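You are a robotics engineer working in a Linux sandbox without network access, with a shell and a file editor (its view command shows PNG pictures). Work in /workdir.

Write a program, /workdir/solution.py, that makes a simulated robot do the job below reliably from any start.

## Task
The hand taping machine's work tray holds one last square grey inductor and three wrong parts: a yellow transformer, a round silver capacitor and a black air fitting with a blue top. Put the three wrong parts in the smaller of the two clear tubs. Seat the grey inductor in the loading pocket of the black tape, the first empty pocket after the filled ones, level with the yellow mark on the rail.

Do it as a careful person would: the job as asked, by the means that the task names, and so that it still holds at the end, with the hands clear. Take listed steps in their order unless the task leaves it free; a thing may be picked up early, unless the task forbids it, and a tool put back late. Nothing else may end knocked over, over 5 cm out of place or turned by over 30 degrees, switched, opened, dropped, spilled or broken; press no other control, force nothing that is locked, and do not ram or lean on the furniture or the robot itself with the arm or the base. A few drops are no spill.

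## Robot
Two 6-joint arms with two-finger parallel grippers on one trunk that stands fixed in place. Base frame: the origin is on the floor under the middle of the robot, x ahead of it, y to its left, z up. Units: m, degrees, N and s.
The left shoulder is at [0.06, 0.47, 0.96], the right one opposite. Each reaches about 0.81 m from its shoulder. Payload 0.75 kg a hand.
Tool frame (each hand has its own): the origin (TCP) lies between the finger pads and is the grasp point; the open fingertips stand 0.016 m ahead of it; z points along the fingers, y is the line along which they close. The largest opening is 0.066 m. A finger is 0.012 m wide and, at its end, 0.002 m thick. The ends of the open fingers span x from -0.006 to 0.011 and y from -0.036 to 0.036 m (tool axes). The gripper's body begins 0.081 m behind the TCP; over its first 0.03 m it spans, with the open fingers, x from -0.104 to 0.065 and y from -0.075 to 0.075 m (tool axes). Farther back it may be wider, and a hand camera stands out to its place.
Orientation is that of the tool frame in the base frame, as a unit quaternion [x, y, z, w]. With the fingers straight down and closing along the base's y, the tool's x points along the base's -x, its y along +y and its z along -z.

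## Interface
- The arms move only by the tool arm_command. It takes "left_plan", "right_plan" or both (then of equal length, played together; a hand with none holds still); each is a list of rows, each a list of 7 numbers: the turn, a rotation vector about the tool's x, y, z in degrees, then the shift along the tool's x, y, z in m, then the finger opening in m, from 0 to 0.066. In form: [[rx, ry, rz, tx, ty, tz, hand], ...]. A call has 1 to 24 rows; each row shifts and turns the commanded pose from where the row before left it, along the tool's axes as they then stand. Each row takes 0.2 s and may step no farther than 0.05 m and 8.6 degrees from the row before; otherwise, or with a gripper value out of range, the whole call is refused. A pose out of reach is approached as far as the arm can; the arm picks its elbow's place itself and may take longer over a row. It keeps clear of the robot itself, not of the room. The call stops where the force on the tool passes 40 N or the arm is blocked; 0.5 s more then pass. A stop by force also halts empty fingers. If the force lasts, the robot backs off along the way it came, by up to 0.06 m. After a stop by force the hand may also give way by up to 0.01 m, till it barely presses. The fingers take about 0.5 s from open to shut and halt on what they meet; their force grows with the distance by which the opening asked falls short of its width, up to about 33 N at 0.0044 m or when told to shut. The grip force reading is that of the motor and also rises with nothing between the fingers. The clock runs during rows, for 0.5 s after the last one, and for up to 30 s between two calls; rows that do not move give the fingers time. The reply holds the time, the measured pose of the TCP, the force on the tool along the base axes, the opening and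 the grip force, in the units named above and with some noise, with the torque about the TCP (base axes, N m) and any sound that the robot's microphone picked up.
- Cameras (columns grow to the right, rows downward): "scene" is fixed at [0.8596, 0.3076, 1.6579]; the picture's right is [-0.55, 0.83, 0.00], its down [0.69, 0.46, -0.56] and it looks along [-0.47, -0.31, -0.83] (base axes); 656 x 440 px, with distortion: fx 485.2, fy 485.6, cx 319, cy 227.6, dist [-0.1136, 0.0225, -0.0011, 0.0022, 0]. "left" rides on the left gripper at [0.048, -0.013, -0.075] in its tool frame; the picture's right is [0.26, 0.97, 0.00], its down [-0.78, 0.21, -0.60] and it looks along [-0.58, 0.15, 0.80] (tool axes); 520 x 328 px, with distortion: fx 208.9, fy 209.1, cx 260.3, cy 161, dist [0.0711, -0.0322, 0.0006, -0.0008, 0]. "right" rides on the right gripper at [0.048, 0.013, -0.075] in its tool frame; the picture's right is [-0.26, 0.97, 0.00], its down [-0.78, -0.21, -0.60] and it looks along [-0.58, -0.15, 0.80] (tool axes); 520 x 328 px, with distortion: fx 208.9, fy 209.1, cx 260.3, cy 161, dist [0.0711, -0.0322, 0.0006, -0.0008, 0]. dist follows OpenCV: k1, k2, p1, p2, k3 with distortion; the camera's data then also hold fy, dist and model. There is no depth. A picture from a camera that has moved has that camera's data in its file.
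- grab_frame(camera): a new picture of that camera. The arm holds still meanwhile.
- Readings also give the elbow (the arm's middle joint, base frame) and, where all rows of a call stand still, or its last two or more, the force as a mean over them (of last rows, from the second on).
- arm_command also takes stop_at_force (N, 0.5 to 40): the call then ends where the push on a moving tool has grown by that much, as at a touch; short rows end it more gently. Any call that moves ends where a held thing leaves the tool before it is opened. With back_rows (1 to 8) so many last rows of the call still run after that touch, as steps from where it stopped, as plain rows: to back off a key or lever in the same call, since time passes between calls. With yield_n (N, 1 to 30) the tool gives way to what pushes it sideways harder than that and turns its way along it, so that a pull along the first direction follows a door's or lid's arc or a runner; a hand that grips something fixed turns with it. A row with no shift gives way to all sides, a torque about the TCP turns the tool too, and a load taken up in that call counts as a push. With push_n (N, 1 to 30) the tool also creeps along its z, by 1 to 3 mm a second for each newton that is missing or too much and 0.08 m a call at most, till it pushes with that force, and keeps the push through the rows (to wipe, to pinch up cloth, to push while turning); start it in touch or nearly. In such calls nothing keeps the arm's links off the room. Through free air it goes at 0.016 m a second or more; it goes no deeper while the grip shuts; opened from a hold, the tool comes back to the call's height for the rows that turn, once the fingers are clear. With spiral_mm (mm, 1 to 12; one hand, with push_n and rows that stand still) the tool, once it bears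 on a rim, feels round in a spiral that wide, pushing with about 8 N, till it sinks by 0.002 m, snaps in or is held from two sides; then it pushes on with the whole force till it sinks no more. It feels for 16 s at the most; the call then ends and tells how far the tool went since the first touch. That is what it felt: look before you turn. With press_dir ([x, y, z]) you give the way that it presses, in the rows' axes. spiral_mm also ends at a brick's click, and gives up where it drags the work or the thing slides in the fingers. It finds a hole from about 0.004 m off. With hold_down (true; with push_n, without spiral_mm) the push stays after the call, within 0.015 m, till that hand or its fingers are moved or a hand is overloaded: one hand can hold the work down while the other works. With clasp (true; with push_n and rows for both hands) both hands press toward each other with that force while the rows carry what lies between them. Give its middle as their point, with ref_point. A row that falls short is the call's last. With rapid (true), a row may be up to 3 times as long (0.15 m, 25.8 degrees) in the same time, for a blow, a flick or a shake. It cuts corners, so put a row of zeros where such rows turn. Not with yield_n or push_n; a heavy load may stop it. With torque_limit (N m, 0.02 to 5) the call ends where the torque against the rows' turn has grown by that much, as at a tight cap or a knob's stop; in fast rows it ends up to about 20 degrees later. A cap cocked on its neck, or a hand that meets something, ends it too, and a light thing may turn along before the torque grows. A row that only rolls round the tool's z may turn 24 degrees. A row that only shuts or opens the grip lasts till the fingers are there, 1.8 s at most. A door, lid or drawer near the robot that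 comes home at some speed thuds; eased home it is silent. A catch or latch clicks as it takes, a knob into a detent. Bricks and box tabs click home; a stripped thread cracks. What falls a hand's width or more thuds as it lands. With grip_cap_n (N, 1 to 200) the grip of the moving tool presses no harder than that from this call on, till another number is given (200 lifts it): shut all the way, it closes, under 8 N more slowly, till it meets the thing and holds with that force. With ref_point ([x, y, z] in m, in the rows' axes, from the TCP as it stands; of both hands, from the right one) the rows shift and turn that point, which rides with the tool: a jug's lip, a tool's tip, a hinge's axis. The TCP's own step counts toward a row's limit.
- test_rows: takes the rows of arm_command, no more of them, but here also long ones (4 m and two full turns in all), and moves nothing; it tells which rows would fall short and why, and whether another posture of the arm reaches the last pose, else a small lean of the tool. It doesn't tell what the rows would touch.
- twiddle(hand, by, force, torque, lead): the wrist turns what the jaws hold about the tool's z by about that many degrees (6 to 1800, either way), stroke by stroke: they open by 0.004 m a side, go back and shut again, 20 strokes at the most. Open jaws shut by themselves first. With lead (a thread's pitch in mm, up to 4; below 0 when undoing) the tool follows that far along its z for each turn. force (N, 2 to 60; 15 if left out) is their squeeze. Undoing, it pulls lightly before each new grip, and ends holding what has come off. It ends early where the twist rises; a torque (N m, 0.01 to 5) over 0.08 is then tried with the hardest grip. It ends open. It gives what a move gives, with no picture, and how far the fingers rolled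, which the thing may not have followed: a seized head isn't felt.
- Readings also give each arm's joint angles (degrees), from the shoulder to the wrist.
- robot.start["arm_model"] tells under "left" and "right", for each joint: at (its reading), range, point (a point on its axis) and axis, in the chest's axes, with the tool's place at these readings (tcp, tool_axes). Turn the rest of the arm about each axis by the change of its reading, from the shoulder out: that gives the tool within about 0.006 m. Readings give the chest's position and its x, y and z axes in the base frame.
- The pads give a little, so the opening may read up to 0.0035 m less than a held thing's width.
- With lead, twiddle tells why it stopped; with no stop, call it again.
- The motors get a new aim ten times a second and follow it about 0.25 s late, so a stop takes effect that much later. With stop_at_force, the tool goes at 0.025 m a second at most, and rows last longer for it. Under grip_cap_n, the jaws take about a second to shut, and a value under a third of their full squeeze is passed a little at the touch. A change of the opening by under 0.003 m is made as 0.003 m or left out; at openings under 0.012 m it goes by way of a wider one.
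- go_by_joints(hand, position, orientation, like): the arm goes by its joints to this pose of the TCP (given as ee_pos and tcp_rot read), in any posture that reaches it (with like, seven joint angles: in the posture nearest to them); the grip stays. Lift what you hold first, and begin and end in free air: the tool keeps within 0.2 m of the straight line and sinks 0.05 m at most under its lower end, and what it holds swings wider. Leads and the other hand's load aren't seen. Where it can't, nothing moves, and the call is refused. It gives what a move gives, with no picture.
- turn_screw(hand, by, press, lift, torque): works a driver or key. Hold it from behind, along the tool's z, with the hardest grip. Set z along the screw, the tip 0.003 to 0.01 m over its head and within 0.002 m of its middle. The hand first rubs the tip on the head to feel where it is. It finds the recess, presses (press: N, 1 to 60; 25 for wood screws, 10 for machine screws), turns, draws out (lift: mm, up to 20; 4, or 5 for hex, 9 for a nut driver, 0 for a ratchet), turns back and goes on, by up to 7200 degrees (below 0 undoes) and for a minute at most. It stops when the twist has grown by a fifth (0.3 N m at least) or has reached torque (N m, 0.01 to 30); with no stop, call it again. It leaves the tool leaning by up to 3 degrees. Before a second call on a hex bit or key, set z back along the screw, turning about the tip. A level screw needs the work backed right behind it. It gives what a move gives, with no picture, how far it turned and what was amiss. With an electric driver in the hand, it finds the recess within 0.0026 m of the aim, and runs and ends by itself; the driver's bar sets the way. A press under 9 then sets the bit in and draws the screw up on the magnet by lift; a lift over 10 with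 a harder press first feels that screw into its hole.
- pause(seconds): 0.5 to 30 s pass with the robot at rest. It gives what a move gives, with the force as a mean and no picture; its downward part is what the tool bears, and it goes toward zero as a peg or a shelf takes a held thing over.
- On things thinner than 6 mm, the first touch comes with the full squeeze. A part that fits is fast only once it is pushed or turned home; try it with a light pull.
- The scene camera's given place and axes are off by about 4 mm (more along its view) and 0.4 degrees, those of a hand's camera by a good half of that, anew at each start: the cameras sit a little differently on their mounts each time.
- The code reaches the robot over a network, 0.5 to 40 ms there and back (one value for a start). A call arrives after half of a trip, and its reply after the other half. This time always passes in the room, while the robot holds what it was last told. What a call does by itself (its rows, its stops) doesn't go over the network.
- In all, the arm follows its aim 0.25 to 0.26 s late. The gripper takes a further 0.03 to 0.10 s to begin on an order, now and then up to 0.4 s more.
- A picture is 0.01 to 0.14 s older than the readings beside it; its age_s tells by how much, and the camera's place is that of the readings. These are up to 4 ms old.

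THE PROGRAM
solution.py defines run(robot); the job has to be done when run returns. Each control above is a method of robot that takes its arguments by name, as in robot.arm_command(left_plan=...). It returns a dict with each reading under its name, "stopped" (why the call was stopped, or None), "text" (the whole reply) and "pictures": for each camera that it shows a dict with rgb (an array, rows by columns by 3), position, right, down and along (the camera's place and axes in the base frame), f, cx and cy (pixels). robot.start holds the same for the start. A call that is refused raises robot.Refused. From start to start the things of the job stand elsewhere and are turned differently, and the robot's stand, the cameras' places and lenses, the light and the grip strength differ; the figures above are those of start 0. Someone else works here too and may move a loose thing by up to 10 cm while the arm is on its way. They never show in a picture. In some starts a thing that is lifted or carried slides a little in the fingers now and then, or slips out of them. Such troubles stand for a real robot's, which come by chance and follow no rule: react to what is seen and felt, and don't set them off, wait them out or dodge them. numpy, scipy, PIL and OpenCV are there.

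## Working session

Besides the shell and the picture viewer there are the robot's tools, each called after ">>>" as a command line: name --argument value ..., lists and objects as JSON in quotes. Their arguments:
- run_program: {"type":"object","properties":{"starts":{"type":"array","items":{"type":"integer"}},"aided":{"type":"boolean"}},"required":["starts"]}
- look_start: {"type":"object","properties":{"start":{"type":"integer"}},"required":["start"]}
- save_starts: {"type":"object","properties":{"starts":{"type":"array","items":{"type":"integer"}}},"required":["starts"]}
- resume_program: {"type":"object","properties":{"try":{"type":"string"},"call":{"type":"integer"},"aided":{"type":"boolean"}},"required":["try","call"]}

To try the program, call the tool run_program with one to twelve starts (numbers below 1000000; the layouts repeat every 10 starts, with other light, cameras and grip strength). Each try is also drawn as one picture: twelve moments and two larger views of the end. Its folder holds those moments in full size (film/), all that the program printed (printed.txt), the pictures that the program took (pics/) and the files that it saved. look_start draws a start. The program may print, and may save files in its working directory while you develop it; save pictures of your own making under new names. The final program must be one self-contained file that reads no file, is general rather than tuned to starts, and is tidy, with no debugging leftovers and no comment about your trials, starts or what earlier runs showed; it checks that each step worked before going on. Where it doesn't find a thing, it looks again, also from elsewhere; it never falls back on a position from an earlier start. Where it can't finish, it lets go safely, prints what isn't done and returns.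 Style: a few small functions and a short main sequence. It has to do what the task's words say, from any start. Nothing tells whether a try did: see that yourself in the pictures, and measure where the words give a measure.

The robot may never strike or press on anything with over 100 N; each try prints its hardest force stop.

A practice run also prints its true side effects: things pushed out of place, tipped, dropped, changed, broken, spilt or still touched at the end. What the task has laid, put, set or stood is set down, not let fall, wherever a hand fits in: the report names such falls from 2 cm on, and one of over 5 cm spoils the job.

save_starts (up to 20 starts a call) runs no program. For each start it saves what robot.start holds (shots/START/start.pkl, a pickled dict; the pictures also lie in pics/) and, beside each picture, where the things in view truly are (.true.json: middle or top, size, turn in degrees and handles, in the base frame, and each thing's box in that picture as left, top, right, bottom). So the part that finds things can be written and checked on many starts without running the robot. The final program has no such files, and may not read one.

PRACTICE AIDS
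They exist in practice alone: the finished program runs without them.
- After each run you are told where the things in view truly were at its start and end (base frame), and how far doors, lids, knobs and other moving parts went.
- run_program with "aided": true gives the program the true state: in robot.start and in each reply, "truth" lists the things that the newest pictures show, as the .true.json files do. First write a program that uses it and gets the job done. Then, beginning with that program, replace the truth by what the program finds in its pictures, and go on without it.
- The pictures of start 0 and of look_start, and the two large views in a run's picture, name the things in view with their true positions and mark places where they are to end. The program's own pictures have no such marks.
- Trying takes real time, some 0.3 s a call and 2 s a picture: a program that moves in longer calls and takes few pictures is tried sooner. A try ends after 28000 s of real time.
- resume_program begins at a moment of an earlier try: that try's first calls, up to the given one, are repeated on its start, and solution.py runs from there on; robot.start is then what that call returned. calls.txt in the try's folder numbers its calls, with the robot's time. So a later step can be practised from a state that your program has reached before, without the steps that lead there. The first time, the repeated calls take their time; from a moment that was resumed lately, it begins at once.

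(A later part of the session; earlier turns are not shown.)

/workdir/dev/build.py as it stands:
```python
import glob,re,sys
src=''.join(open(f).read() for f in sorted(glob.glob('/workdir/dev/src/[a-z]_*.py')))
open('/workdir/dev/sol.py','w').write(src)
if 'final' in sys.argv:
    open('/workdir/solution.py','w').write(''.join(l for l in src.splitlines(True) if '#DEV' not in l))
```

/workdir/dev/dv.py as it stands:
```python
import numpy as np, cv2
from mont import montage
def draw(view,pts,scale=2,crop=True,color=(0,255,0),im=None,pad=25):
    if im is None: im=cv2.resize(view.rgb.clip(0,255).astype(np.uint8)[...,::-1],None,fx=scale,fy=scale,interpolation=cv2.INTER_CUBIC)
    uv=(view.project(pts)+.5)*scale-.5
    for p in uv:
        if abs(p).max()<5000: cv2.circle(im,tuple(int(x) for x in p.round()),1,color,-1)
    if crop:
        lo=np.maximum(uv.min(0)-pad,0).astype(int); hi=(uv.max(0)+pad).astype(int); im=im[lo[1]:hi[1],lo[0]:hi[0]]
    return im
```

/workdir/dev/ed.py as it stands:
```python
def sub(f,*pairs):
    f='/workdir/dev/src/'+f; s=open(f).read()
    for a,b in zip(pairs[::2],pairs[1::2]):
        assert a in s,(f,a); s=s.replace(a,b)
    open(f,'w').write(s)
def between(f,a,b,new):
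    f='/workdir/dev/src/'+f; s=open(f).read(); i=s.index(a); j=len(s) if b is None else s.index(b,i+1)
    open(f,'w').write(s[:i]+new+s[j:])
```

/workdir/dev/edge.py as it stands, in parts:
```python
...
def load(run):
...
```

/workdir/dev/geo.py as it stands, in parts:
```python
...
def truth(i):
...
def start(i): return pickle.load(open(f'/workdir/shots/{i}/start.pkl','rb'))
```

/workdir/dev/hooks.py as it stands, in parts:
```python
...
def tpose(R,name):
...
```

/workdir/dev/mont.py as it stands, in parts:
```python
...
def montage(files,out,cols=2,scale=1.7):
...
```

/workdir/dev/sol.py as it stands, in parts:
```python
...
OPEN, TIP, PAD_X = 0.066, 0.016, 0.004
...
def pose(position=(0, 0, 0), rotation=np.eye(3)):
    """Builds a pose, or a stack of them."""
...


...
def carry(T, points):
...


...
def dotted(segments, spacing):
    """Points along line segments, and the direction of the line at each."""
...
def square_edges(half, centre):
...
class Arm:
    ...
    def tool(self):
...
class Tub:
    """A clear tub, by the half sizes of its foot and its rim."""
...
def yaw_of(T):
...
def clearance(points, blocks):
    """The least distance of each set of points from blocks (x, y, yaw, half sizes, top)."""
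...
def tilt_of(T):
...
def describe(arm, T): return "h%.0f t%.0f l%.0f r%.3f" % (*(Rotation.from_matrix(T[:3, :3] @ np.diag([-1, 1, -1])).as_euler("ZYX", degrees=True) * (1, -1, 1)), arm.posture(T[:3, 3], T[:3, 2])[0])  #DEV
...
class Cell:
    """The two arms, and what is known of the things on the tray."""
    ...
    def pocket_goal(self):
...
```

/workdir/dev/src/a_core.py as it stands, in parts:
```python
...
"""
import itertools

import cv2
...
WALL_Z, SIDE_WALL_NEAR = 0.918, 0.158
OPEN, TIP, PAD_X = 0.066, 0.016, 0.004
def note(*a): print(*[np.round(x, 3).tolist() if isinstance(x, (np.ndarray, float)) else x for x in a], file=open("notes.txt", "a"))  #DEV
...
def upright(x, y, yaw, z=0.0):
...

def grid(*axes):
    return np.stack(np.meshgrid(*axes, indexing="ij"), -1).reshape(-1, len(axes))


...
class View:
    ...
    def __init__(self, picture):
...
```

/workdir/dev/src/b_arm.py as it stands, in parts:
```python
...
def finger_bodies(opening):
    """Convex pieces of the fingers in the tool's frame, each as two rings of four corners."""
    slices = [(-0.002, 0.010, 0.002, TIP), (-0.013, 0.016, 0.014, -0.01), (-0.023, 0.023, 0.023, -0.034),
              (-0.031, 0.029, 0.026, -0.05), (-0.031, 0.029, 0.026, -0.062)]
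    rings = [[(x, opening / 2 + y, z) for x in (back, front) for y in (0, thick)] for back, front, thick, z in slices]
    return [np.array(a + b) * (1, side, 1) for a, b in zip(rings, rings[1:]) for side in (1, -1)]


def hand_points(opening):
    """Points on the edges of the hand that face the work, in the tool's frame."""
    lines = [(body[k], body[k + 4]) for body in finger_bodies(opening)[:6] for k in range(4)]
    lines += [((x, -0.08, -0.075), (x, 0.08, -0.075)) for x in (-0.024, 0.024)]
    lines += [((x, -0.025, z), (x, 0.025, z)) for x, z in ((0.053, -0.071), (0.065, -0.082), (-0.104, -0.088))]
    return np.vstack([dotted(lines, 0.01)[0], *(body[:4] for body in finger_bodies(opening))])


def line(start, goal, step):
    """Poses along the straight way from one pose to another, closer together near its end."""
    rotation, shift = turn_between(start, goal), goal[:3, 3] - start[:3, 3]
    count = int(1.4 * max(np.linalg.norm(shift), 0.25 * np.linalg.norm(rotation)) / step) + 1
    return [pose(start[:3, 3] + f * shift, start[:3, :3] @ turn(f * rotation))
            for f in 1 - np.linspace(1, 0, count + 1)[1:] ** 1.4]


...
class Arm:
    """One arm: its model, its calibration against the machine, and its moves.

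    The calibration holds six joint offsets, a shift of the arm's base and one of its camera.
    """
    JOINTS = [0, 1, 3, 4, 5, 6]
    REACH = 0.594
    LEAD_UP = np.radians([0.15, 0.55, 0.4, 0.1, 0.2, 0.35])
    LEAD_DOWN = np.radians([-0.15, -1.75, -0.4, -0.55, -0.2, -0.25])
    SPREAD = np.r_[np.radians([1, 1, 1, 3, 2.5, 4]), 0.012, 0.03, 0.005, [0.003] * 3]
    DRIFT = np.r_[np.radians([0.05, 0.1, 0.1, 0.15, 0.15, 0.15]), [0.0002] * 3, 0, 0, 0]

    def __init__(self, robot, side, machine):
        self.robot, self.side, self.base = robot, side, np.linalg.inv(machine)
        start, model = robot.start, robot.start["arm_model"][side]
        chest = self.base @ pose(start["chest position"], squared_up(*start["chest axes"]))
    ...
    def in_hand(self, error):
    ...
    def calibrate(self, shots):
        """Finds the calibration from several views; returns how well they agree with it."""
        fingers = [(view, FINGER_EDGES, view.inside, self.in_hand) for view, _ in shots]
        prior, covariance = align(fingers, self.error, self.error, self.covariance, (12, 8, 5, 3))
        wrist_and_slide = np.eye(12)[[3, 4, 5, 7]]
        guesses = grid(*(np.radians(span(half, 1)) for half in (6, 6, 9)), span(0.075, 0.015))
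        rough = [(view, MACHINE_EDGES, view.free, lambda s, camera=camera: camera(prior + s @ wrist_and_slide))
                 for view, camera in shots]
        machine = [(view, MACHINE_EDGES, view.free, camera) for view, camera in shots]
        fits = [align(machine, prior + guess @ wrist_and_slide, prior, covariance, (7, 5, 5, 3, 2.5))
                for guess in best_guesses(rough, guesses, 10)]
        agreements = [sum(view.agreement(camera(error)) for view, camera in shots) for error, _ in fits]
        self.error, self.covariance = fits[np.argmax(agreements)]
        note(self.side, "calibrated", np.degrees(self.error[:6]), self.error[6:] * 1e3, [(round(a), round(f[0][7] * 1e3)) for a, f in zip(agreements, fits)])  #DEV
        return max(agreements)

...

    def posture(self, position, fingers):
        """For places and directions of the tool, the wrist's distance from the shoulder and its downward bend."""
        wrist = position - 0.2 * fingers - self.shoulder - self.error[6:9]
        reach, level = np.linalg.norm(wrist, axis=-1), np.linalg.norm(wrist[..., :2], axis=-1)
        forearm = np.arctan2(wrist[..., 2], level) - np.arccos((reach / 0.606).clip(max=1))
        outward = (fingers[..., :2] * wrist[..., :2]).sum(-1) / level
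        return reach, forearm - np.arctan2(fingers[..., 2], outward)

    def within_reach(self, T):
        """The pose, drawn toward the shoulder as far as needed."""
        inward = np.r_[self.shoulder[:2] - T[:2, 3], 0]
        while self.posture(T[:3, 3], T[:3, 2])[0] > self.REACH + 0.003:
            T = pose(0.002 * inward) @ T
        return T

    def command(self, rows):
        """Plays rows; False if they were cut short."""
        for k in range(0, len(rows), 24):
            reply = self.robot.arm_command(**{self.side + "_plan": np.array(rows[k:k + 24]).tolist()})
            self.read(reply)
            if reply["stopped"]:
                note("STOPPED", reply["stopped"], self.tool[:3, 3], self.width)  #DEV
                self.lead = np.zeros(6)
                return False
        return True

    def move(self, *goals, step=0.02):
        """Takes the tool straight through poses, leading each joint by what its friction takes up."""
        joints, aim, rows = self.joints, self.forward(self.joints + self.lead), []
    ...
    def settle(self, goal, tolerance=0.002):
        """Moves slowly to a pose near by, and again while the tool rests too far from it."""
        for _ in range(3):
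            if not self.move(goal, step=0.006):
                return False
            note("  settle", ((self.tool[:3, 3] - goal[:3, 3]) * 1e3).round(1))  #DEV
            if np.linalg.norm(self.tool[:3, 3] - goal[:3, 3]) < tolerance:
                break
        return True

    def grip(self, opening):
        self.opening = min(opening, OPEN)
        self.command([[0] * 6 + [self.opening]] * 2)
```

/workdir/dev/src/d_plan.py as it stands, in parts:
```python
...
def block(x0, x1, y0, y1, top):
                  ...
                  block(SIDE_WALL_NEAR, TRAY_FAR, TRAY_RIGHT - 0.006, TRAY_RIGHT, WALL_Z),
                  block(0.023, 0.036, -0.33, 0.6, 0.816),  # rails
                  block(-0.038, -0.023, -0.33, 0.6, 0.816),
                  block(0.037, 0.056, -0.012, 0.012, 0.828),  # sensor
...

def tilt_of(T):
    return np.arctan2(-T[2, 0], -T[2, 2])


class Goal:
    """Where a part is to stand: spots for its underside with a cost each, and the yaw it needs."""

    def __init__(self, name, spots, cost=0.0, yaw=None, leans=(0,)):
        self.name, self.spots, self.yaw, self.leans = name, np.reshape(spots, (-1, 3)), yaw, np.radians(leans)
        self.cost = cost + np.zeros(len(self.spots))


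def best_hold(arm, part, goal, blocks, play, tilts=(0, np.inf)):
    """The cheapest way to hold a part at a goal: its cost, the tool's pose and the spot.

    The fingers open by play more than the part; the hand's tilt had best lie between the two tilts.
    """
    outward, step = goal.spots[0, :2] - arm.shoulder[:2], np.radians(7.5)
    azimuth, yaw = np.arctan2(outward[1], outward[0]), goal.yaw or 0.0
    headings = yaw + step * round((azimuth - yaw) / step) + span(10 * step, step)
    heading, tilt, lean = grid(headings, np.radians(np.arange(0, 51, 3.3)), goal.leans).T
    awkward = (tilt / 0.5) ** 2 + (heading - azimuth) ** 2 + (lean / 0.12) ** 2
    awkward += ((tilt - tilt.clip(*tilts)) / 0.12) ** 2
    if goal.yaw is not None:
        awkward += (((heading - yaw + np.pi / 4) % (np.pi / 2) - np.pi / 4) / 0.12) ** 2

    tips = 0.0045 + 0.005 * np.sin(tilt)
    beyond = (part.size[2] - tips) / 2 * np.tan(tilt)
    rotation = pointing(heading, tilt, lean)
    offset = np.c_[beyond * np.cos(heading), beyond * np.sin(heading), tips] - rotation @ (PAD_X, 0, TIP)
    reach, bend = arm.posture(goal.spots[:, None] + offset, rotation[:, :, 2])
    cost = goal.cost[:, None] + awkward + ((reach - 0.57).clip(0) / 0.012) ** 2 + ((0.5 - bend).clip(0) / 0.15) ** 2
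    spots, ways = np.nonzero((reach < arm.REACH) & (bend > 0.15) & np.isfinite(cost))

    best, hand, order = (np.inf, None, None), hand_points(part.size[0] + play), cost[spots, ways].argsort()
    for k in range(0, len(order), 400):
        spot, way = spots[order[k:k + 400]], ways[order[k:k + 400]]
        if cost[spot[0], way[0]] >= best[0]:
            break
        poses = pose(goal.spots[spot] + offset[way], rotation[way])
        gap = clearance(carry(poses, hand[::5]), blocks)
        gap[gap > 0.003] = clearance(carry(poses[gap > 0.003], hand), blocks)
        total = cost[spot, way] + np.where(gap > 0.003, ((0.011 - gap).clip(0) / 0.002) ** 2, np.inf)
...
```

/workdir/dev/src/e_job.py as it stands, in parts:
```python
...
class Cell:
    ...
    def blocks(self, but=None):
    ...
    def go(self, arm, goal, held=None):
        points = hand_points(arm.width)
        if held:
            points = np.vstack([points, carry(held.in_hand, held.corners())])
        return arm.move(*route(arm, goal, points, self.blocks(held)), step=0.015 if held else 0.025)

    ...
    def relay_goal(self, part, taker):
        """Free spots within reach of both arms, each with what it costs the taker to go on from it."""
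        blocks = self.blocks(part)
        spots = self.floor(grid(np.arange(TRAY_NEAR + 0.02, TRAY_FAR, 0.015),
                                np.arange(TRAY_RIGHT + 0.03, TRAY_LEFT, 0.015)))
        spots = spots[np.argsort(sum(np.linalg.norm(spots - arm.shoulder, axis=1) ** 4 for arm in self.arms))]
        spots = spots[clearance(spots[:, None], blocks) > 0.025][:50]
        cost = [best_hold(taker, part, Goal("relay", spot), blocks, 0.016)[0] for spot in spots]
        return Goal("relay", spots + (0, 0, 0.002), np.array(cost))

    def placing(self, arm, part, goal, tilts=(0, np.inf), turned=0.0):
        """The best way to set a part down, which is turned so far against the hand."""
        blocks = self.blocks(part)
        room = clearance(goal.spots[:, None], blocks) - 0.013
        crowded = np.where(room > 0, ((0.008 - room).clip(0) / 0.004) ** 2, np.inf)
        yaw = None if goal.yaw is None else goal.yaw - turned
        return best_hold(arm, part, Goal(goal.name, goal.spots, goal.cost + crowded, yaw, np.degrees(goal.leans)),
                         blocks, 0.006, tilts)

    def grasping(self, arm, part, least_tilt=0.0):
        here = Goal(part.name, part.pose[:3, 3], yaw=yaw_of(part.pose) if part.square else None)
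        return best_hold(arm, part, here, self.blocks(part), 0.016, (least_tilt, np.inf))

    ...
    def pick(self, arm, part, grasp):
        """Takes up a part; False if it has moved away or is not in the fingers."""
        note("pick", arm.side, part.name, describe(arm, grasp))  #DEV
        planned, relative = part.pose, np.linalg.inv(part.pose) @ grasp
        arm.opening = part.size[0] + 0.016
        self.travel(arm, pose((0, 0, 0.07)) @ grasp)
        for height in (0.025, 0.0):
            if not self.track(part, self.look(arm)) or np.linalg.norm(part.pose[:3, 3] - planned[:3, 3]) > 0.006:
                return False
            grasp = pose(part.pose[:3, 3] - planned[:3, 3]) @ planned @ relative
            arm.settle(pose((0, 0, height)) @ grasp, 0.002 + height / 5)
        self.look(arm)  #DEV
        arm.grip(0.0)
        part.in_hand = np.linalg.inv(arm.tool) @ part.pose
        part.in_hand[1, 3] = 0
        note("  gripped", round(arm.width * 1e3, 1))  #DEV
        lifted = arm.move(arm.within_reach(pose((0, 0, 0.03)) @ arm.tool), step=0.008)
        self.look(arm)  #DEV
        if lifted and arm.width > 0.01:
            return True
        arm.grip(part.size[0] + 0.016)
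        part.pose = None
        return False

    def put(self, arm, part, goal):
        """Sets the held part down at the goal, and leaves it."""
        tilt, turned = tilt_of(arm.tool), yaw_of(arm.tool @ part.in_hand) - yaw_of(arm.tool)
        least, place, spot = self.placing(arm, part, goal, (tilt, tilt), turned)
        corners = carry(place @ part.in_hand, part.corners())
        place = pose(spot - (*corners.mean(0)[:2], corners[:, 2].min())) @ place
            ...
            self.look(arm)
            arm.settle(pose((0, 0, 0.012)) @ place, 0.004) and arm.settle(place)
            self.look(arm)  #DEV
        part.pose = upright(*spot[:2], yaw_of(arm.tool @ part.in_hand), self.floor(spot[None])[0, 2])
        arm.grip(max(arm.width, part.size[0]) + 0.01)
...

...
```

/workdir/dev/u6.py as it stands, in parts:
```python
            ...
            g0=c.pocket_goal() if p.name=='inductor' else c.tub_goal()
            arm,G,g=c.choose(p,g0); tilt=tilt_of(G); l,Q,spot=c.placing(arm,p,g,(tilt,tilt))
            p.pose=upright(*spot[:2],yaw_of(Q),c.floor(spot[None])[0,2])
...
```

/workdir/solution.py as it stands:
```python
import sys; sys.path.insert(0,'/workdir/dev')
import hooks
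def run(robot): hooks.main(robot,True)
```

View /workdir/runs/007_start1/film.png

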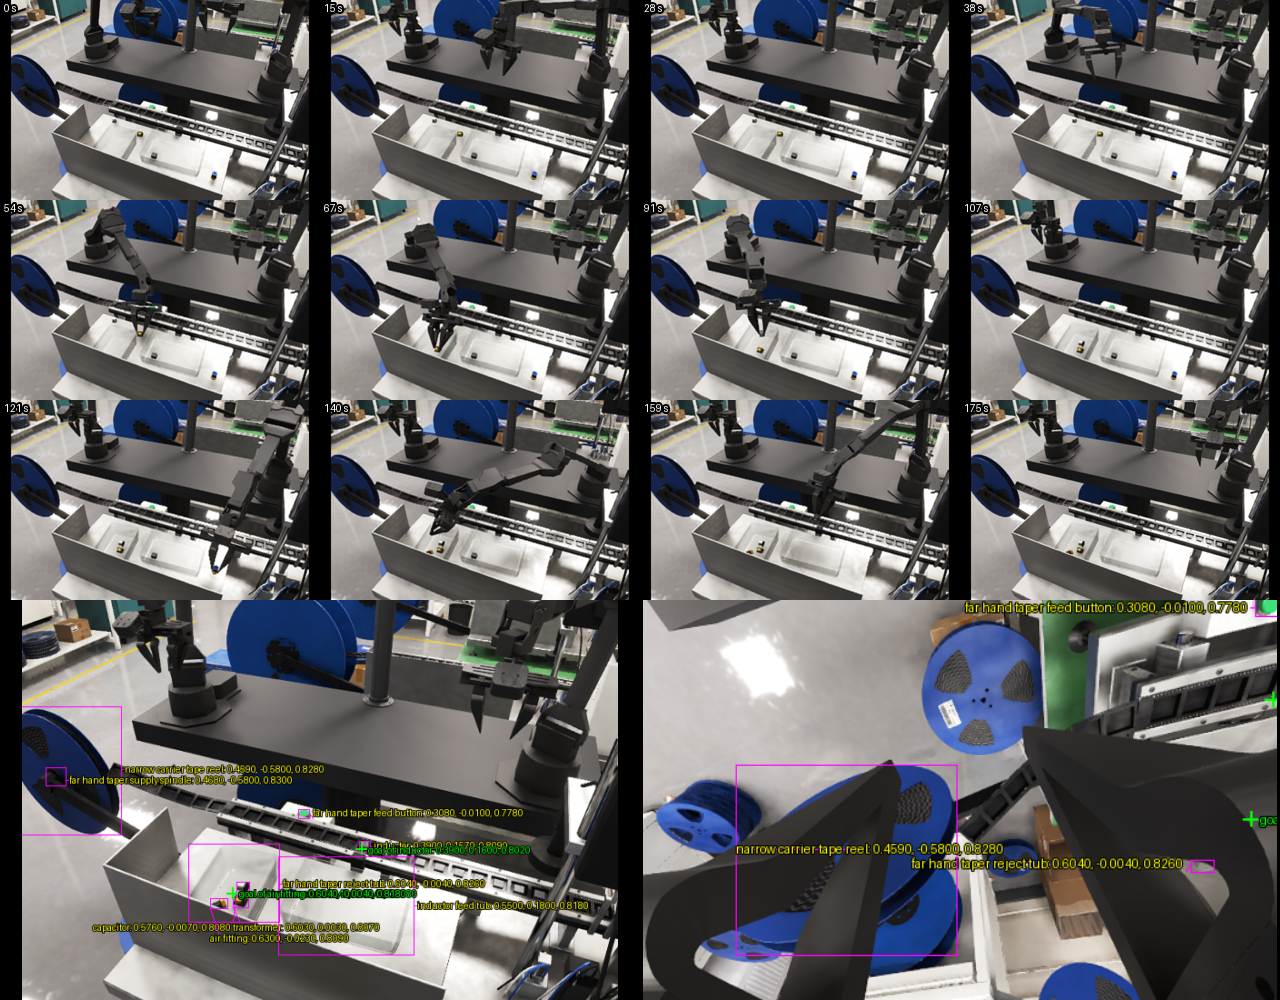

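```bash
cd /workdir/dev; cat > u10.py <<'E'
from sol import *
import pickle,sys
np.set_printoptions(precision=1,suppress=True,linewidth=200)
for run in sys.argv[1:]:
    D=pickle.load(open(f'/workdir/runs/{run}/dump.pkl','rb')); print(run)
    for v in D['views'][8:]:
        T=v['truth']; P=np.array([*T['loading pocket']['top'][:2],0]); tool=v['tool']
        n=min(('transformer','capacitor','air fitting','inductor'),key=lambda n:np.linalg.norm(T[n]['centre']-P-tool[:3,3]))
        c=np.array(T[n]['centre'])-P; d=tool[:3,:3].T@(c-tool[:3,3])-(PAD_X,0,TIP)
        if np.linalg.norm(d)<.018: print(v['call'],v['side'][0],n[:5],'w%.1f'%(v['width']*1e3),'inhand',d*1e3,'at',c*1e3,'yaw %.0f'%((T[n].get('yaw',0)-np.degrees(yaw_of(tool))+45)%90-45),'tilt',T[n].get('tilt'),'tool t%.0f'%np.degrees(tilt_of(tool)),'tub',(np.array(T['reject tub']['centre'])-P)[:2]*1e3)
E
python3 u10.py 007_start5 007_start1 007_start8 | grep -v "^.* r capac" | cut -c1-140; grep STOP ../runs/007_start1/notes.txt
```

```text
007_start5
24 r trans w38.0 inhand [ 1.7 -0.1  0.3] at [ 129. -188.  803.] yaw -0 tilt 0 tool t29 tub [ 215. -225.]
27 r trans w20.9 inhand [ 1.6  0.6 -0.5] at [ 128. -188.  830.] yaw -0 tilt 0 tool t29 tub [ 215. -225.]
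29 r trans w20.9 inhand [ 1.5  0.8 -1. ] at [ 229. -239.  847.] yaw -1 tilt 1 tool t30 tub [ 215. -225.]
32 r trans w20.9 inhand [ 1.5  0.8 -1.1] at [ 228. -239.  811.] yaw -1 tilt 0 tool t30 tub [ 215. -225.]
65 l air f w34.0 inhand [ 2.   0.8 -7.4] at [149. 141. 807.] yaw -41 tilt 0 tool t29 tub [ 215. -225.]
68 l air f w16.4 inhand [ 2.8 -0.1 -7.2] at [147. 141. 836.] yaw -42 tilt 0 tool t29 tub [ 215. -225.]
71 l air f w16.4 inhand [ 2.4 -2.2 -8.2] at [  83. -160.  841.] yaw -42 tilt 0 tool t30 tub [ 215. -225.]
74 l air f w16.4 inhand [ 1.6 -1.8 -8.1] at [  80. -163.  809.] yaw -43 tilt 0 tool t29 tub [ 215. -225.]
87 r air f w34.2 inhand [ 2.  -1.7 -5.1] at [  79. -163.  807.] yaw -12 tilt 0 tool t26 tub [ 215. -225.]
90 r air f w16.2 inhand [ 2.1  0.5 -5.8] at [  75. -161.  835.] yaw -13 tilt 1 tool t26 tub [ 215. -225.]
93 r air f w16.2 inhand [-0.1  1.3 -6.1] at [ 212. -213.  846.] yaw -18 tilt 9 tool t27 tub [ 215. -225.]
99 r air f w16.2 inhand [-0.5  0.9 -6.7] at [ 215. -211.  813.] yaw -18 tilt 9 tool t27 tub [ 215. -225.]
112 l induc w34.4 inhand [ 3.1 -1.1 -1.8] at [159. -58. 807.] yaw -15 tilt 0 tool t40 tub [ 215. -225.]
115 l induc w16.9 inhand [ 4.3 -0.1 -3.4] at [158. -55. 833.] yaw 2 tilt 2 tool t39 tub [ 215. -225.]
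118 l induc w16.9 inhand [ 6.4 -0.4 -2.9] at [ -2.  -1. 855.] yaw 1 tilt 7 tool t34 tub [ 215. -225.]
121 l induc w16.9 inhand [ 6.5 -0.8 -2.7] at [ -3.  -1. 813.] yaw 1 tilt 8 tool t33 tub [ 215. -225.]
007_start1
24 r trans w38.0 inhand [ 4.2  0.9 -1.7] at [ 111. -131.  803.] yaw 0 tilt 0 tool t46 tub [ 230. -167.]
27 r trans w20.9 inhand [ 3.7  1.1 -2.2] at [ 110. -132.  828.] yaw -0 tilt 1 tool t45 tub [ 230. -167.]
29 r trans w20.9 inhand [ 3.9 -0.  -2.4] at [ 223. -159.  852.] yaw 17 tilt 14 tool t51 tub [ 230. -167.]
34 r trans w20.9 inhand [ 4.   1.4 -3.1] at [ 224. -158.  823.] yaw 17 tilt 14 tool t52 tub [ 228. -166.]
66 l air f w33.8 inhand [ 1.3 -0.2 -5. ] at [192. 166. 807.] yaw -39 tilt 0 tool t33 tub [ 214. -164.]
69 l air f w16.3 inhand [ 1.1  0.4 -5.1] at [192. 166. 835.] yaw -40 tilt 0 tool t33 tub [ 214. -164.]
72 l air f w16.3 inhand [-0.4 -1.1 -6.2] at [ 202. -188.  856.] yaw -33 tilt 13 tool t43 tub [ 214. -164.]
77 l air f w16.3 inhand [-0.3 -1.1 -6.1] at [ 203. -187.  823.] yaw -33 tilt 13 tool t43 tub [ 214. -164.]
87 l induc w34.2 inhand [ 2.3 -0.8 -0.9] at [189. -38. 807.] yaw -15 tilt 0 tool t43 tub [ 214. -164.]
90 l induc w17.1 inhand [-0.4 -0.5  1.3] at [190. -41. 833.] yaw 2 tilt 1 tool t42 tub [ 214. -164.]
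93 l induc w17.1 inhand [ 0.9 -0.   2.2] at [  6.   0. 855.] yaw 1 tilt 5 tool t37 tub [ 214. -164.]
96 l induc w17.1 inhand [1.2 0.6 3.1] at [  3.   0. 814.] yaw 1 tilt 7 tool t36 tub [ 214. -164.]
007_start8
25 r trans w38.1 inhand [ 2.2 -1.4 -1.7] at [  97. -138.  803.] yaw -0 tilt 0 tool t36 tub [ 231. -200.]
28 r trans w17.0 inhand [ 1.9  2.  -4.5] at [  93. -138.  831.] yaw 3 tilt 0 tool t36 tub [ 231. -200.]
31 r trans w17.0 inhand [ 6.1  1.2 -7.2] at [ 243. -227.  845.] yaw 1 tilt 3 tool t39 tub [ 231. -200.]
34 r trans w17.0 inhand [ 6.9  1.  -6.9] at [ 244. -222.  810.] yaw 1 tilt 4 tool t40 tub [ 231. -200.]
67 l air f w34.0 inhand [ 1.7  1.8 -6.2] at [178. 164. 807.] yaw -9 tilt 0 tool t23 tub [ 231. -200.]
70 l air f w16.3 inhand [ 2.2  0.  -7.1] at [175. 169. 825.] yaw -11 tilt 1 tool t22 tub [ 231. -200.]
73 l air f w16.3 inhand [ 1.3 -0.2 -6.7] at [  82. -102.  850.] yaw -10 tilt 11 tool t33 tub [ 231. -200.]
76 l air f w16.3 inhand [ 1.4  0.4 -7. ] at [  80. -102.  810.] yaw -10 tilt 10 tool t33 tub [ 231. -200.]
91 r air f w33.7 inhand [ 0.7  2.4 -9.3] at [  81. -104.  807.] yaw 42 tilt 0 tool t43 tub [ 231. -200.]
94 r air f w16.3 inhand [ 0.5  0.5 -8.2] at [  81. -105.  835.] yaw 41 tilt 0 tool t42 tub [ 231. -200.]
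97 r air f w16.3 inhand [ 1.9  0.  -9.1] at [ 251. -197.  856.] yaw 42 tilt 3 tool t46 tub [ 231. -200.]
100 r air f w16.3 inhand [ 1.1 -0.4 -9.7] at [ 253. -195.  820.] yaw 42 tilt 3 tool t46 tub [ 231. -200.]
113 l induc w34.4 inhand [ 3.8 -0.9 -2.8] at [189. -26. 807.] yaw -15 tilt 0 tool t50 tub [ 231. -200.]
116 l induc w17.0 inhand [ 4.4  0.3 -3.1] at [190. -23. 831.] yaw 0 tilt 1 tool t49 tub [ 231. -200.]
119 l induc w17.0 inhand [ 5.5 -0.9 -2.3] at [  1.  -1. 858.] yaw -0 tilt 10 tool t40 tub [ 231. -200.]
122 l induc w17.0 inhand [ 6.4 -1.  -2.2] at [ -1.  -1. 814.] yaw -0 tilt 10 tool t40 tub [ 231. -200.]
STOPPED stopped in row 2 (left hand): the force on the tool passed its limit at 40 N (the readings are from after the stop); the commanded pose is now the measured one [0.201, -0.182, 0.888] 0.05
```

```bash
cd /workdir/dev; cat > u11.py <<'E'
from sol import *
import pickle,sys,hooks
np.set_printoptions(precision=1,suppress=True,linewidth=200)
D=pickle.load(open(f'/workdir/runs/007_start1/dump.pkl','rb'))
class R: pass
for v in D['views'][8:]:
    if v['call'] in (29,34,37,38,77):
        R.truth=v['truth']; tub=Tub('',(0.073, 0.048), (0.079, 0.054), 0.060); tub.pose=hooks.tpose(R,'reject tub')
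        rim=dotted([(a,b) for a,b in square_edges(1,(0,0,0))],.01)[0]*(.079,.054,0)+(0,0,.06)
        loc=carry(np.linalg.inv(v['tool'])@tub.pose,rim); k=loc[:,2]<-.02
        print(v['call'],v['width'],tub.pose[:2,3]*1e3); 
        if v['call'] in(34,77): print((loc[k&(abs(loc[:,1])<.06)&(loc[:,0]>0)][::14]*1e3).round().astype(int).tolist())
for n,k,r in D['log'][29:38]:
    if n=='arm_command': print(len(k['right_plan']),r['right_ft_force'],r['right_ee_pos'],[ (t['centre']) for t in r.get('truth',[]) if 'reject' in t['name']])
E
python3 u11.py; python3 mont.py /tmp/m.png 3 1 ../runs/007_start1/pics/0{29,34,38}_right.png ../runs/007_start1/pics/0{90,93,96}_left.png ../runs/007_start5/pics/{115,121,125}_left.png
```

```text
29 0.0209 [ 230. -167.]
34 0.0209 [ 228. -166.]
[[5, 53, -20], [12, 52, -29], [19, 52, -38], [26, 52, -46], [32, 51, -55], [37, 49, -62], [36, 42, -63], [34, 34, -64], [33, 27, -64], [31, 20, -65], [30, 12, -66], [28, 5, -67], [27, -3, -68], [25, -10, -68], [24, -17, -69], [23, -25, -70], [21, -32, -71], [20, -39, -72], [18, -47, -73], [17, -54, -73], [10, -54, -65], [3, -54, -56]]
38 0.0502 [ 214. -164.]
77 0.0163 [ 214. -164.]
[[32, 60, -52], [33, 49, -55], [35, 39, -58], [36, 28, -60], [37, 17, -63], [38, 7, -66], [39, -4, -69], [40, -14, -72], [41, -25, -75], [43, -36, -78], [40, -42, -77], [35, -43, -72], [29, -45, -67], [24, -47, -62], [18, -49, -57], [13, -51, -53], [7, -53, -48], [2, -55, -43]]
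7 [-18.6, -20.7, 7.3] [0.6089, 0.0, 0.842] [[0.62, -0.007, 0.826]]
3 [-8.4, -10.8, 10.1] [0.6112, 0.0022, 0.8414] [[0.62, -0.007, 0.826]]
3 [-1.1, -0.8, 14.8] [0.6114, 0.003, 0.8399] [[0.619, -0.007, 0.827]]
3 [-1.0, -2.9, 17.3] [0.6096, 0.0024, 0.8392] [[0.618, -0.006, 0.829]]
2 [11.2, 14.2, 0.4] [0.6097, 0.0023, 0.8395] [[0.615, -0.005, 0.826]]
10 [17.9, 21.1, -8.3] [0.5987, -0.0012, 0.868] [[0.604, -0.004, 0.826]]
2 [11.3, 11.2, -6.7] [0.5984, -0.0015, 0.8683] [[0.604, -0.004, 0.826]][ WARN:0@0.014] global loadsave.cpp:275 findDecoder imread_('../runs/007_start1/pics/034_right.png'): can't open/read file: check file path/integrity
[ WARN:0@0.025] global loadsave.cpp:275 findDecoder imread_('../runs/007_start1/pics/093_left.png'): can't open/read file: check file path/integrity
[ WARN:0@0.025] global loadsave.cpp:275 findDecoder imread_('../runs/007_start1/pics/096_left.png'): can't open/read file: check file path/integrity
[ WARN:0@0.025] global loadsave.cpp:275 findDecoder imread_('../runs/007_start5/pics/115_left.png'): can't open/read file: check file path/integrity
[ WARN:0@0.025] global loadsave.cpp:275 findDecoder imread_('../runs/007_start5/pics/121_left.png'): can't open/read file: check file path/integrity
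[ WARN:0@0.025] global loadsave.cpp:275 findDecoder imread_('../runs/007_start5/pics/125_left.png'): can't open/read file: check file path/integrity
Traceback (most recent call last):
  File "/workdir/dev/mont.py", line 17, in <module>
    montage(sys.argv[4:],sys.argv[1],int(sys.argv[2]),float(sys.argv[3]))
    ~~~~~~~^^^^^^^^^^^^^^^^^^^^^^^^^^^^^^^^^^^^^^^^^^^^^^^^^^^^^^^^^^^^^^
  File "/workdir/dev/mont.py", line 7, in montage
    h=max(i.shape[0] for i in ims); w=max(i.shape[1] for i in ims)
  File "/workdir/dev/mont.py", line 7, in <genexpr>
    h=max(i.shape[0] for i in ims); w=max(i.shape[1] for i in ims)
          ^^^^^^^
AttributeError: 'NoneType' object has no attribute 'shape'
```

View /tmp/m.png

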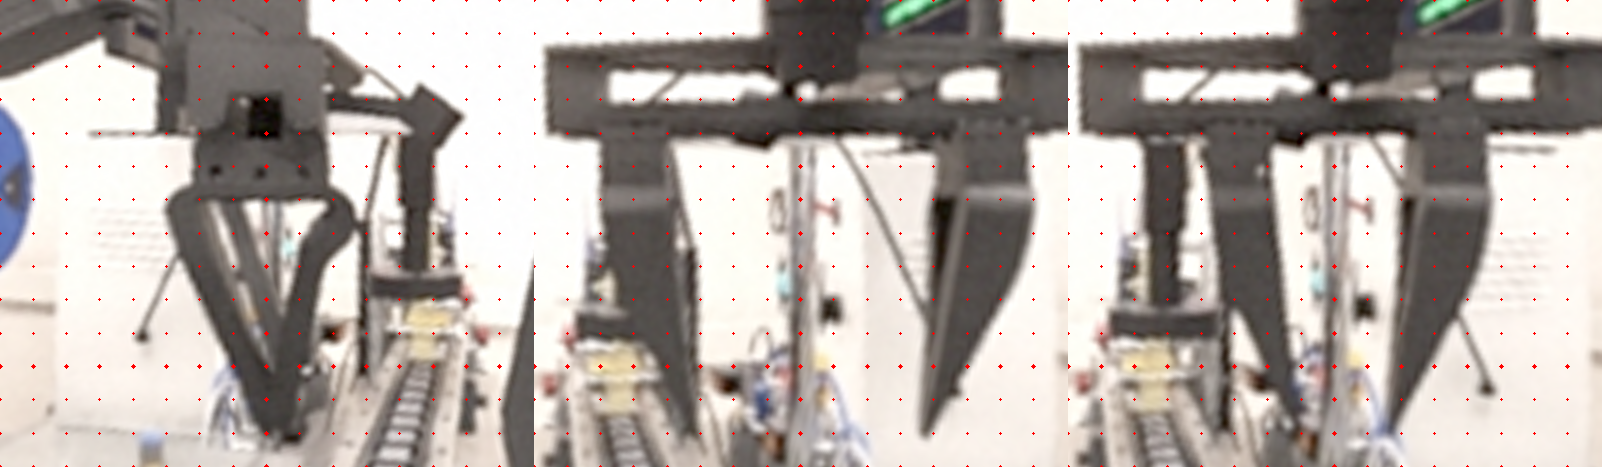

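```bash
cd /workdir/dev; cat >> dv.py <<'E'
import pickle
def dump(run): return pickle.load(open(f'/workdir/runs/{run}/dump.pkl','rb'))
def bgr(v): return v['pic']['rgb'][...,::-1]
E
python3 - <<'E'
from dv import *
ims=[]
for run in ('007_start5','007_start1','007_start8'):
    V=dump(run)['views']
    ims+=[cv2.resize(bgr(v)[0:230,130:420],None,fx=1.1,fy=1.1) for v in (V[-6],V[-4],V[-3],V[-2],V[-1])]
montage(ims,'/tmp/m.png',5,1)
E
```

```text
(no output)
```

View /tmp/m.png

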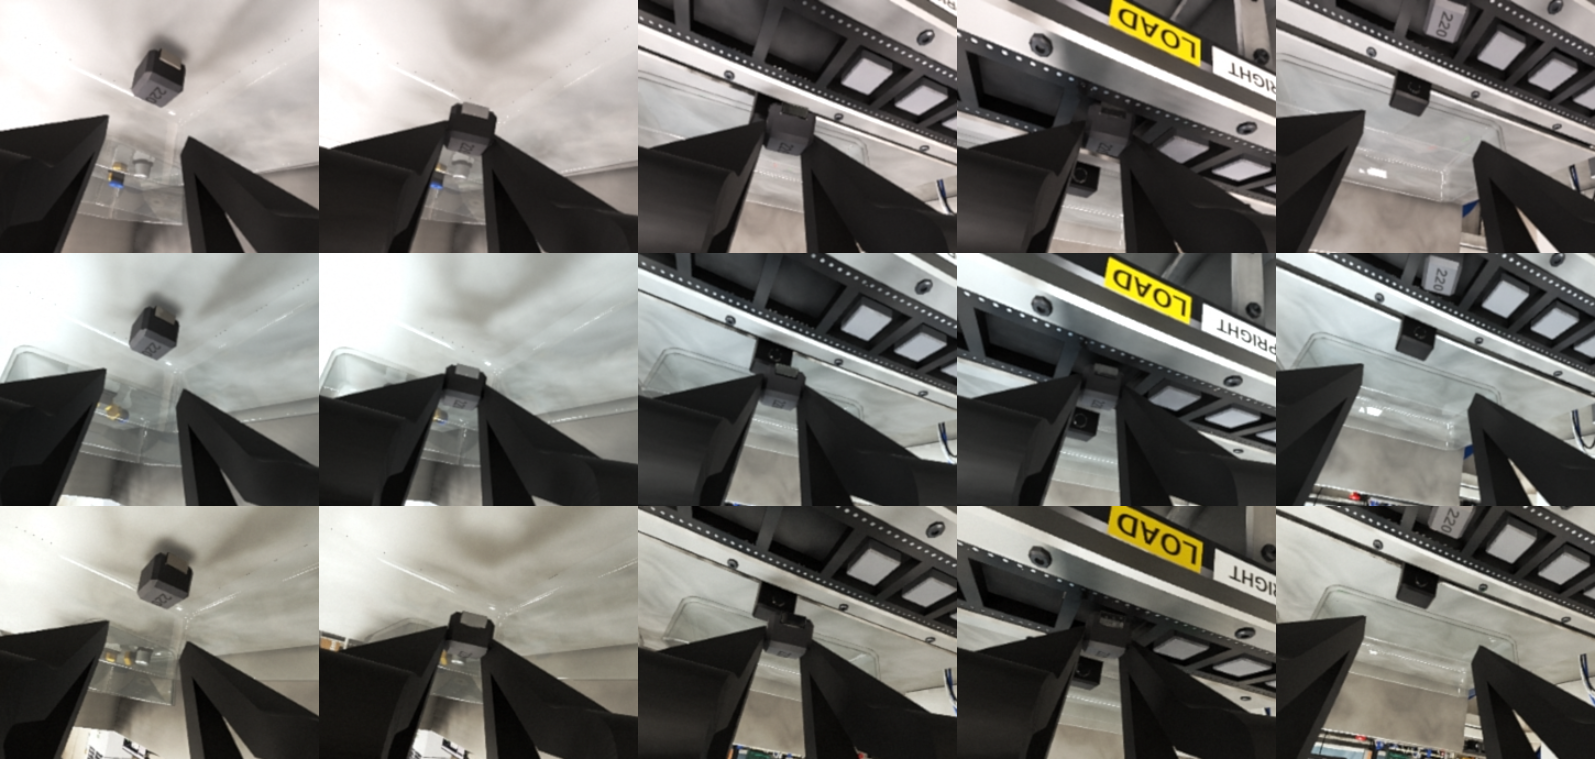

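```bash
cd /workdir/dev; python3 - <<'E'
from dv import *
ims=[]
for run in ('007_start5','007_start8'):
    V=dump(run)['views']
    ims+=[cv2.resize(bgr(V[-2])[0:170,220:520][::-1,::-1],None,fx=2.3,fy=2.3,interpolation=cv2.INTER_CUBIC)]
montage(ims,'/tmp/m.png',2,1)
E
```

```text
(no output)
```

View /tmp/m.png

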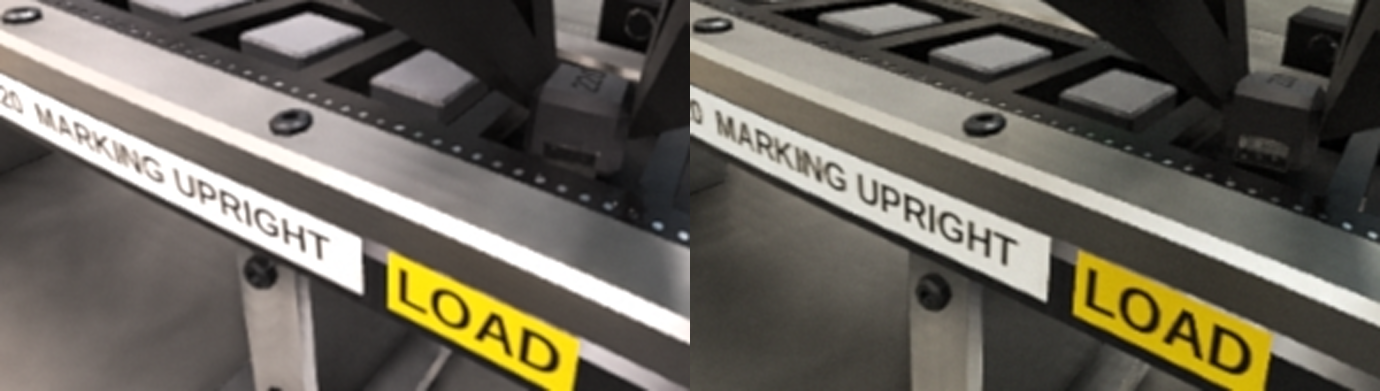

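```bash
cd /workdir/dev; python3 - <<'E'
from ed import *
between('b_arm.py','def hand_points','def line(','')
sub('b_arm.py',"(-0.031, 0.029, 0.026, -0.05), (-0.031, 0.029, 0.026, -0.062)]","(-0.031, 0.029, 0.026, -0.05), (-0.024, 0.022, 0.026, -0.075)]",
'''    def posture(self''','''    def outline(self, opening):
        """Points on those edges of the hand that face the work, in the tool's frame."""
        fingers, lens = finger_bodies(opening), self.mount[1, 3]
        lines = [(body[k], body[k + 4]) for body in fingers for k in range(4)]
        lines += [((x, -0.08, -0.074), (x, 0.08, -0.074)) for x in (-0.024, 0.024)]
        lines += [((-0.024, y, -0.074), (0.024, y, -0.074)) for y in (-0.08, 0.08)]
        lines += [((-0.104, -0.025, -0.088), (-0.104, 0.025, -0.088))]
        for y in (lens - 0.011, lens + 0.013):
            lines += [((0.024, y, -0.076), (0.055, y, -0.071)), ((0.055, y, -0.071), (0.068, y, -0.086))]
        return np.vstack([dotted(lines, 0.008)[0], fingers[0][:4], fingers[1][:4]])

    def posture(self''',"lens - 0.011, lens + 0.013","1.15 * lens - 0.011, 1.15 * lens + 0.011","    REACH = 0.594\n","    REACH, EASY_REACH = 0.593, 0.585\n","> self.REACH + 0.003","> self.EASY_REACH",
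'''            if not self.move(goal, step=0.006):
                return False
''','''            self.move(goal, step=0.006)
''',"                break\n        return True\n\n    def grip","                break\n\n    def grip")
sub('d_plan.py',"hand_points(part.size[0] + play)","arm.outline(part.size[0] + play)","awkward = (tilt / 0.5) ** 2 +","awkward = (tilt / 0.5) ** 4 +",
'''    def __init__(self, name, spots, cost=0.0, yaw=None, leans=(0,)):
        self.name, self.spots, self.yaw, self.leans = name, np.reshape(spots, (-1, 3)), yaw, np.radians(leans)
''','''    def __init__(self, name, spots, cost=0.0, yaw=None, period=np.pi / 2, leans=(0,)):
        self.name, self.spots, self.yaw, self.period, self.leans = name, np.reshape(spots, (-1, 3)), yaw, period, leans
''',"goal.leans).T","np.radians(goal.leans)).T","(((heading - yaw + np.pi / 4) % (np.pi / 2) - np.pi / 4) / 0.12) ** 2","(wrapped(heading - yaw, goal.period) / 0.12) ** 2",
"def tilt_of(T):",'''def heading_of(T):
    return np.arctan2(-T[1, 0], -T[0, 0])


def tilt_of(T):''',"np.arctan2(-T[2, 0], -T[2, 2])","np.arcsin(-T[2, 0])")
sub('a_core.py',"def grid(",'''def wrapped(angle, period):
    return (angle + period / 2) % period - period / 2


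def grid(''')
sub('e_job.py',"hand_points(arm.width)","arm.outline(max(arm.width, arm.opening))",
'''        yaw = None if goal.yaw is None else goal.yaw - turned
        return best_hold(arm, part, Goal(goal.name, goal.spots, goal.cost + crowded, yaw, np.degrees(goal.leans)),
                         blocks, 0.006, tilts)''','''        goal = copy.copy(goal)
        goal.cost = goal.cost + crowded
        if goal.yaw is not None and heading is not None:
            goal.yaw, goal.period = heading - wrapped(yaw_of(part.pose) - goal.yaw, goal.period), 2 * np.pi
        return best_hold(arm, part, goal, blocks, 0.006, tilts)''',"tilts=(0, np.inf), turned=0.0):","tilts=(0, np.inf), heading=None):",
'"""The best way to set a part down, which is turned so far against the hand."""','"""The best way to set a part down; taken at a heading, it is turned no more than it has to be."""',
"self.blocks(part), 0.016, (least","self.blocks(part), PLAY, (least","blocks, 0.016)[0]","blocks, PLAY)[0]","part.size[0] + 0.016","part.size[0] + PLAY",
'''        tilt, turned = tilt_of(arm.tool), yaw_of(arm.tool @ part.in_hand) - yaw_of(arm.tool)
        least, place, spot = self.placing(arm, part, goal, (tilt, tilt), turned)
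''','''        tilt = tilt_of(arm.tool)
        least, place, spot = self.placing(arm, part, goal, (tilt, tilt), heading_of(arm.tool))
''','''        part.in_hand = np.linalg.inv(arm.tool) @ part.pose
''','''        if part.square:
            part.pose = part.pose @ upright(0, 0, wrapped(heading_of(arm.tool) - yaw_of(part.pose), np.pi / 2))
        part.in_hand = np.linalg.inv(arm.tool) @ part.pose
''','''        part.in_hand[1, 3] = 0
''','''        part.in_hand[1, 3] = 0
''',"            arm.settle(pose((0, 0, 0.012)) @ place, 0.004) and arm.settle(place)\n","            arm.settle(pose((0, 0, 0.012)) @ place, 0.004)\n            arm.settle(place)\n")
sub('a_core.py',"import itertools\n","import copy\n","OPEN, TIP, PAD_X = 0.066, 0.016, 0.004","OPEN, TIP, PAD_X, PLAY = 0.066, 0.016, 0.004, 0.014")
E
python3 build.py; sed -i 's/c.placing(arm,p,g,(tilt,tilt))/c.placing(arm,p,g,(tilt,tilt),heading_of(G))/' u6.py; python3 u6.py
```

```text
0 tra r h8 t26 >s 14 h68 t30 l-10 g9 | cap r h0 t33>s 19 h60 t40 l-10 g9 | air l h-82 t20 >r 0 h-52 t20 l0 g2 | air r h45 t20>s 25 h-7 t20 l20 g9 | ind l h-76 t26 >p 10 h-90 t20 l-0 g11 7s
1 tra r h17 t33>s 32 h8 t36 l20 g9 | cap r h0 t40>s 47 h0 t50 l10 g15 | air l h-7 t30>s 69 h-45 t43 l0 g28 | ind l h-76 t30>p 11 h-90 t23 l0 g11 5s
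2 tra r h-37 t26>s 1 h53 t26 l0 g3 | cap r h30 t13>s 5 h68 t13 l-10 g3 | air l h-60 t26 >r 2 h-52 t30 l0 g2 | air r h15 t33 >s 9 h0 t36 l0 g3 | ind l h-76 t30>p 11 h-90 t23 l0 g11 3s
3 tra r h47 t30 >s 44 h8 t36 l20 g15 | cap r h68 t36>s 46 h-15 t43 l20 g15 | air l h30 t20 >r 0 h-52 t20 l0 g2 | air r h23 t33>s 62 h15 t33 l10 g28 | ind l h-76 t30>p 11 h-90 t23 l0 g11 6s
4 tra r h87 t23>s 5 h75 t26 l-10 g3 | cap r h15 t30 >s 11 h23 t36 l0 g3 | air l h38 t26>r 2 h-52 t30 l0 g2 | air r h45 t7>s 19 h-15 t7 l20 g3 | ind l h-76 t30>p 11 h-90 t23 l0 g11 4s
5 tra r h-3 t26>s 3 h0 t30 l0 g3 | cap r h15 t26>s 6 h8 t30 l10 g3 | air l h-45 t26>r 2 h-30 t30 l-0 g2 | air r h45 t13>s 11 h0 t13 l10 g3 | ind l h-76 t30>p 11 h-90 t23 l0 g11 3s
6 tra r h-36 t30 >s 11 h-7 t33 l10 g3 | cap r h68 t33 >s 27 h8 t36 l10 g15 | air l h-60 t7 >r 2 h-45 t13 l0 g2 | air r h53 t23>s 28 h8 t23 l10 g15 | ind l h-76 t30>p 11 h-90 t23 l0 g11 7s
7 tra r h9 t30>s 9 h8 t30 l10 g3 | cap r h8 t36>s 22 h0 t33 l20 g9 | air l h-75 t20>r 0 h-52 t20 l0 g2 | air r h15 t36>s 28 h-7 t40 l-0 g9 | ind l h-76 t30>p 11 h-90 t23 l0 g11 8s
8 tra r h70 t30 >s 8 h-7 t33 l10 g3 | cap r h15 t30 >s 24 h-7 t36 l20 g3 | air l h-67 t26 >r 4 h-45 t33 l0 g2 | air r h45 t23 >s 27 h0 t23 l10 g15 | ind l h-69 t50>p 21 h-90 t40 l0 g11 6s
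9 tra r h29 t26>s 10 h-7 t33 l10 g3 | cap r h15 t30 >s 24 h-7 t33 l20 g9 | air l h23 t20 >r 0 h-52 t20 l0 g2 | air r h45 t23 >s 27 h0 t23 l10 g15 | ind l h-76 t30>p 11 h-90 t23 l0 g11 7s
```

```bash
cd /workdir/dev; python3 - <<'E'
from sol import *
import geo,hooks,sol
class Fk:
    def __init__(s,st): s.start=st
i=1; st=geo.start(i); T=geo.truth(i); R=Fk(st); R.truth=T; P=T['loading pocket']['top']
sol.locate_machine=lambda v: upright(P[0],P[1],0)
c=Cell(R); c.small_tub.pose=hooks.tpose(R,'reject tub'); c.large_tub.pose=hooks.tpose(R,'inductor feed tub')
for p in c.parts: p.pose=hooks.tpose(R,p.name)
arm=c.arms[0]; l,Q,s=c.placing(arm,p,c.pocket_goal(),(.52,.52),np.radians(-76.5)); pts=carry(Q,arm.outline(.024)); print(l,describe(arm,Q))
for b in c.blocks(p):
    d=clearance(pts[:,None],[b]); 
    if d.min()<.012: print(np.round(b,3),d.min(),arm.outline(.024)[d.argmin()])
E
```

```text
10.740928558725328 h-90 t23 l0 r0.406
[0.03  0.135 0.    0.006 0.465 0.816] 0.0055178367 [0.01225 0.0185  0.00625]
[-0.03   0.135  0.     0.008  0.465  0.816] 0.005517837 [ 0.01225 -0.0185   0.00625]
```

```bash
cd /workdir/dev; python3 - <<'E'
from ed import *
sub('d_plan.py',"block(0.023, 0.036,","block(0.028, 0.036,","block(-0.038, -0.023,","block(-0.038, -0.028,")
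sub('b_arm.py','self.error[6:] * 1e3, [(round(a), round(f[0][7] * 1e3)) for a, f in zip(agreements, fits)])','self.error[6:] * 1e3, round(max(agreements)), round(max([0] + [a for a, f in zip(agreements, fits) if abs(f[0][7] - self.error[7]) > 0.01])))','"calibrated", np.degrees(self.error[:6]), self.error[6:] * 1e3','"cal", np.degrees(self.error[:6]).round(1), (self.error[6:] * 1e3).round(1)',
'note("STOPPED", reply["stopped"],','note("STOPPED", reply["stopped"][:110],')
E
python3 build.py
```

```text
(no output)
```

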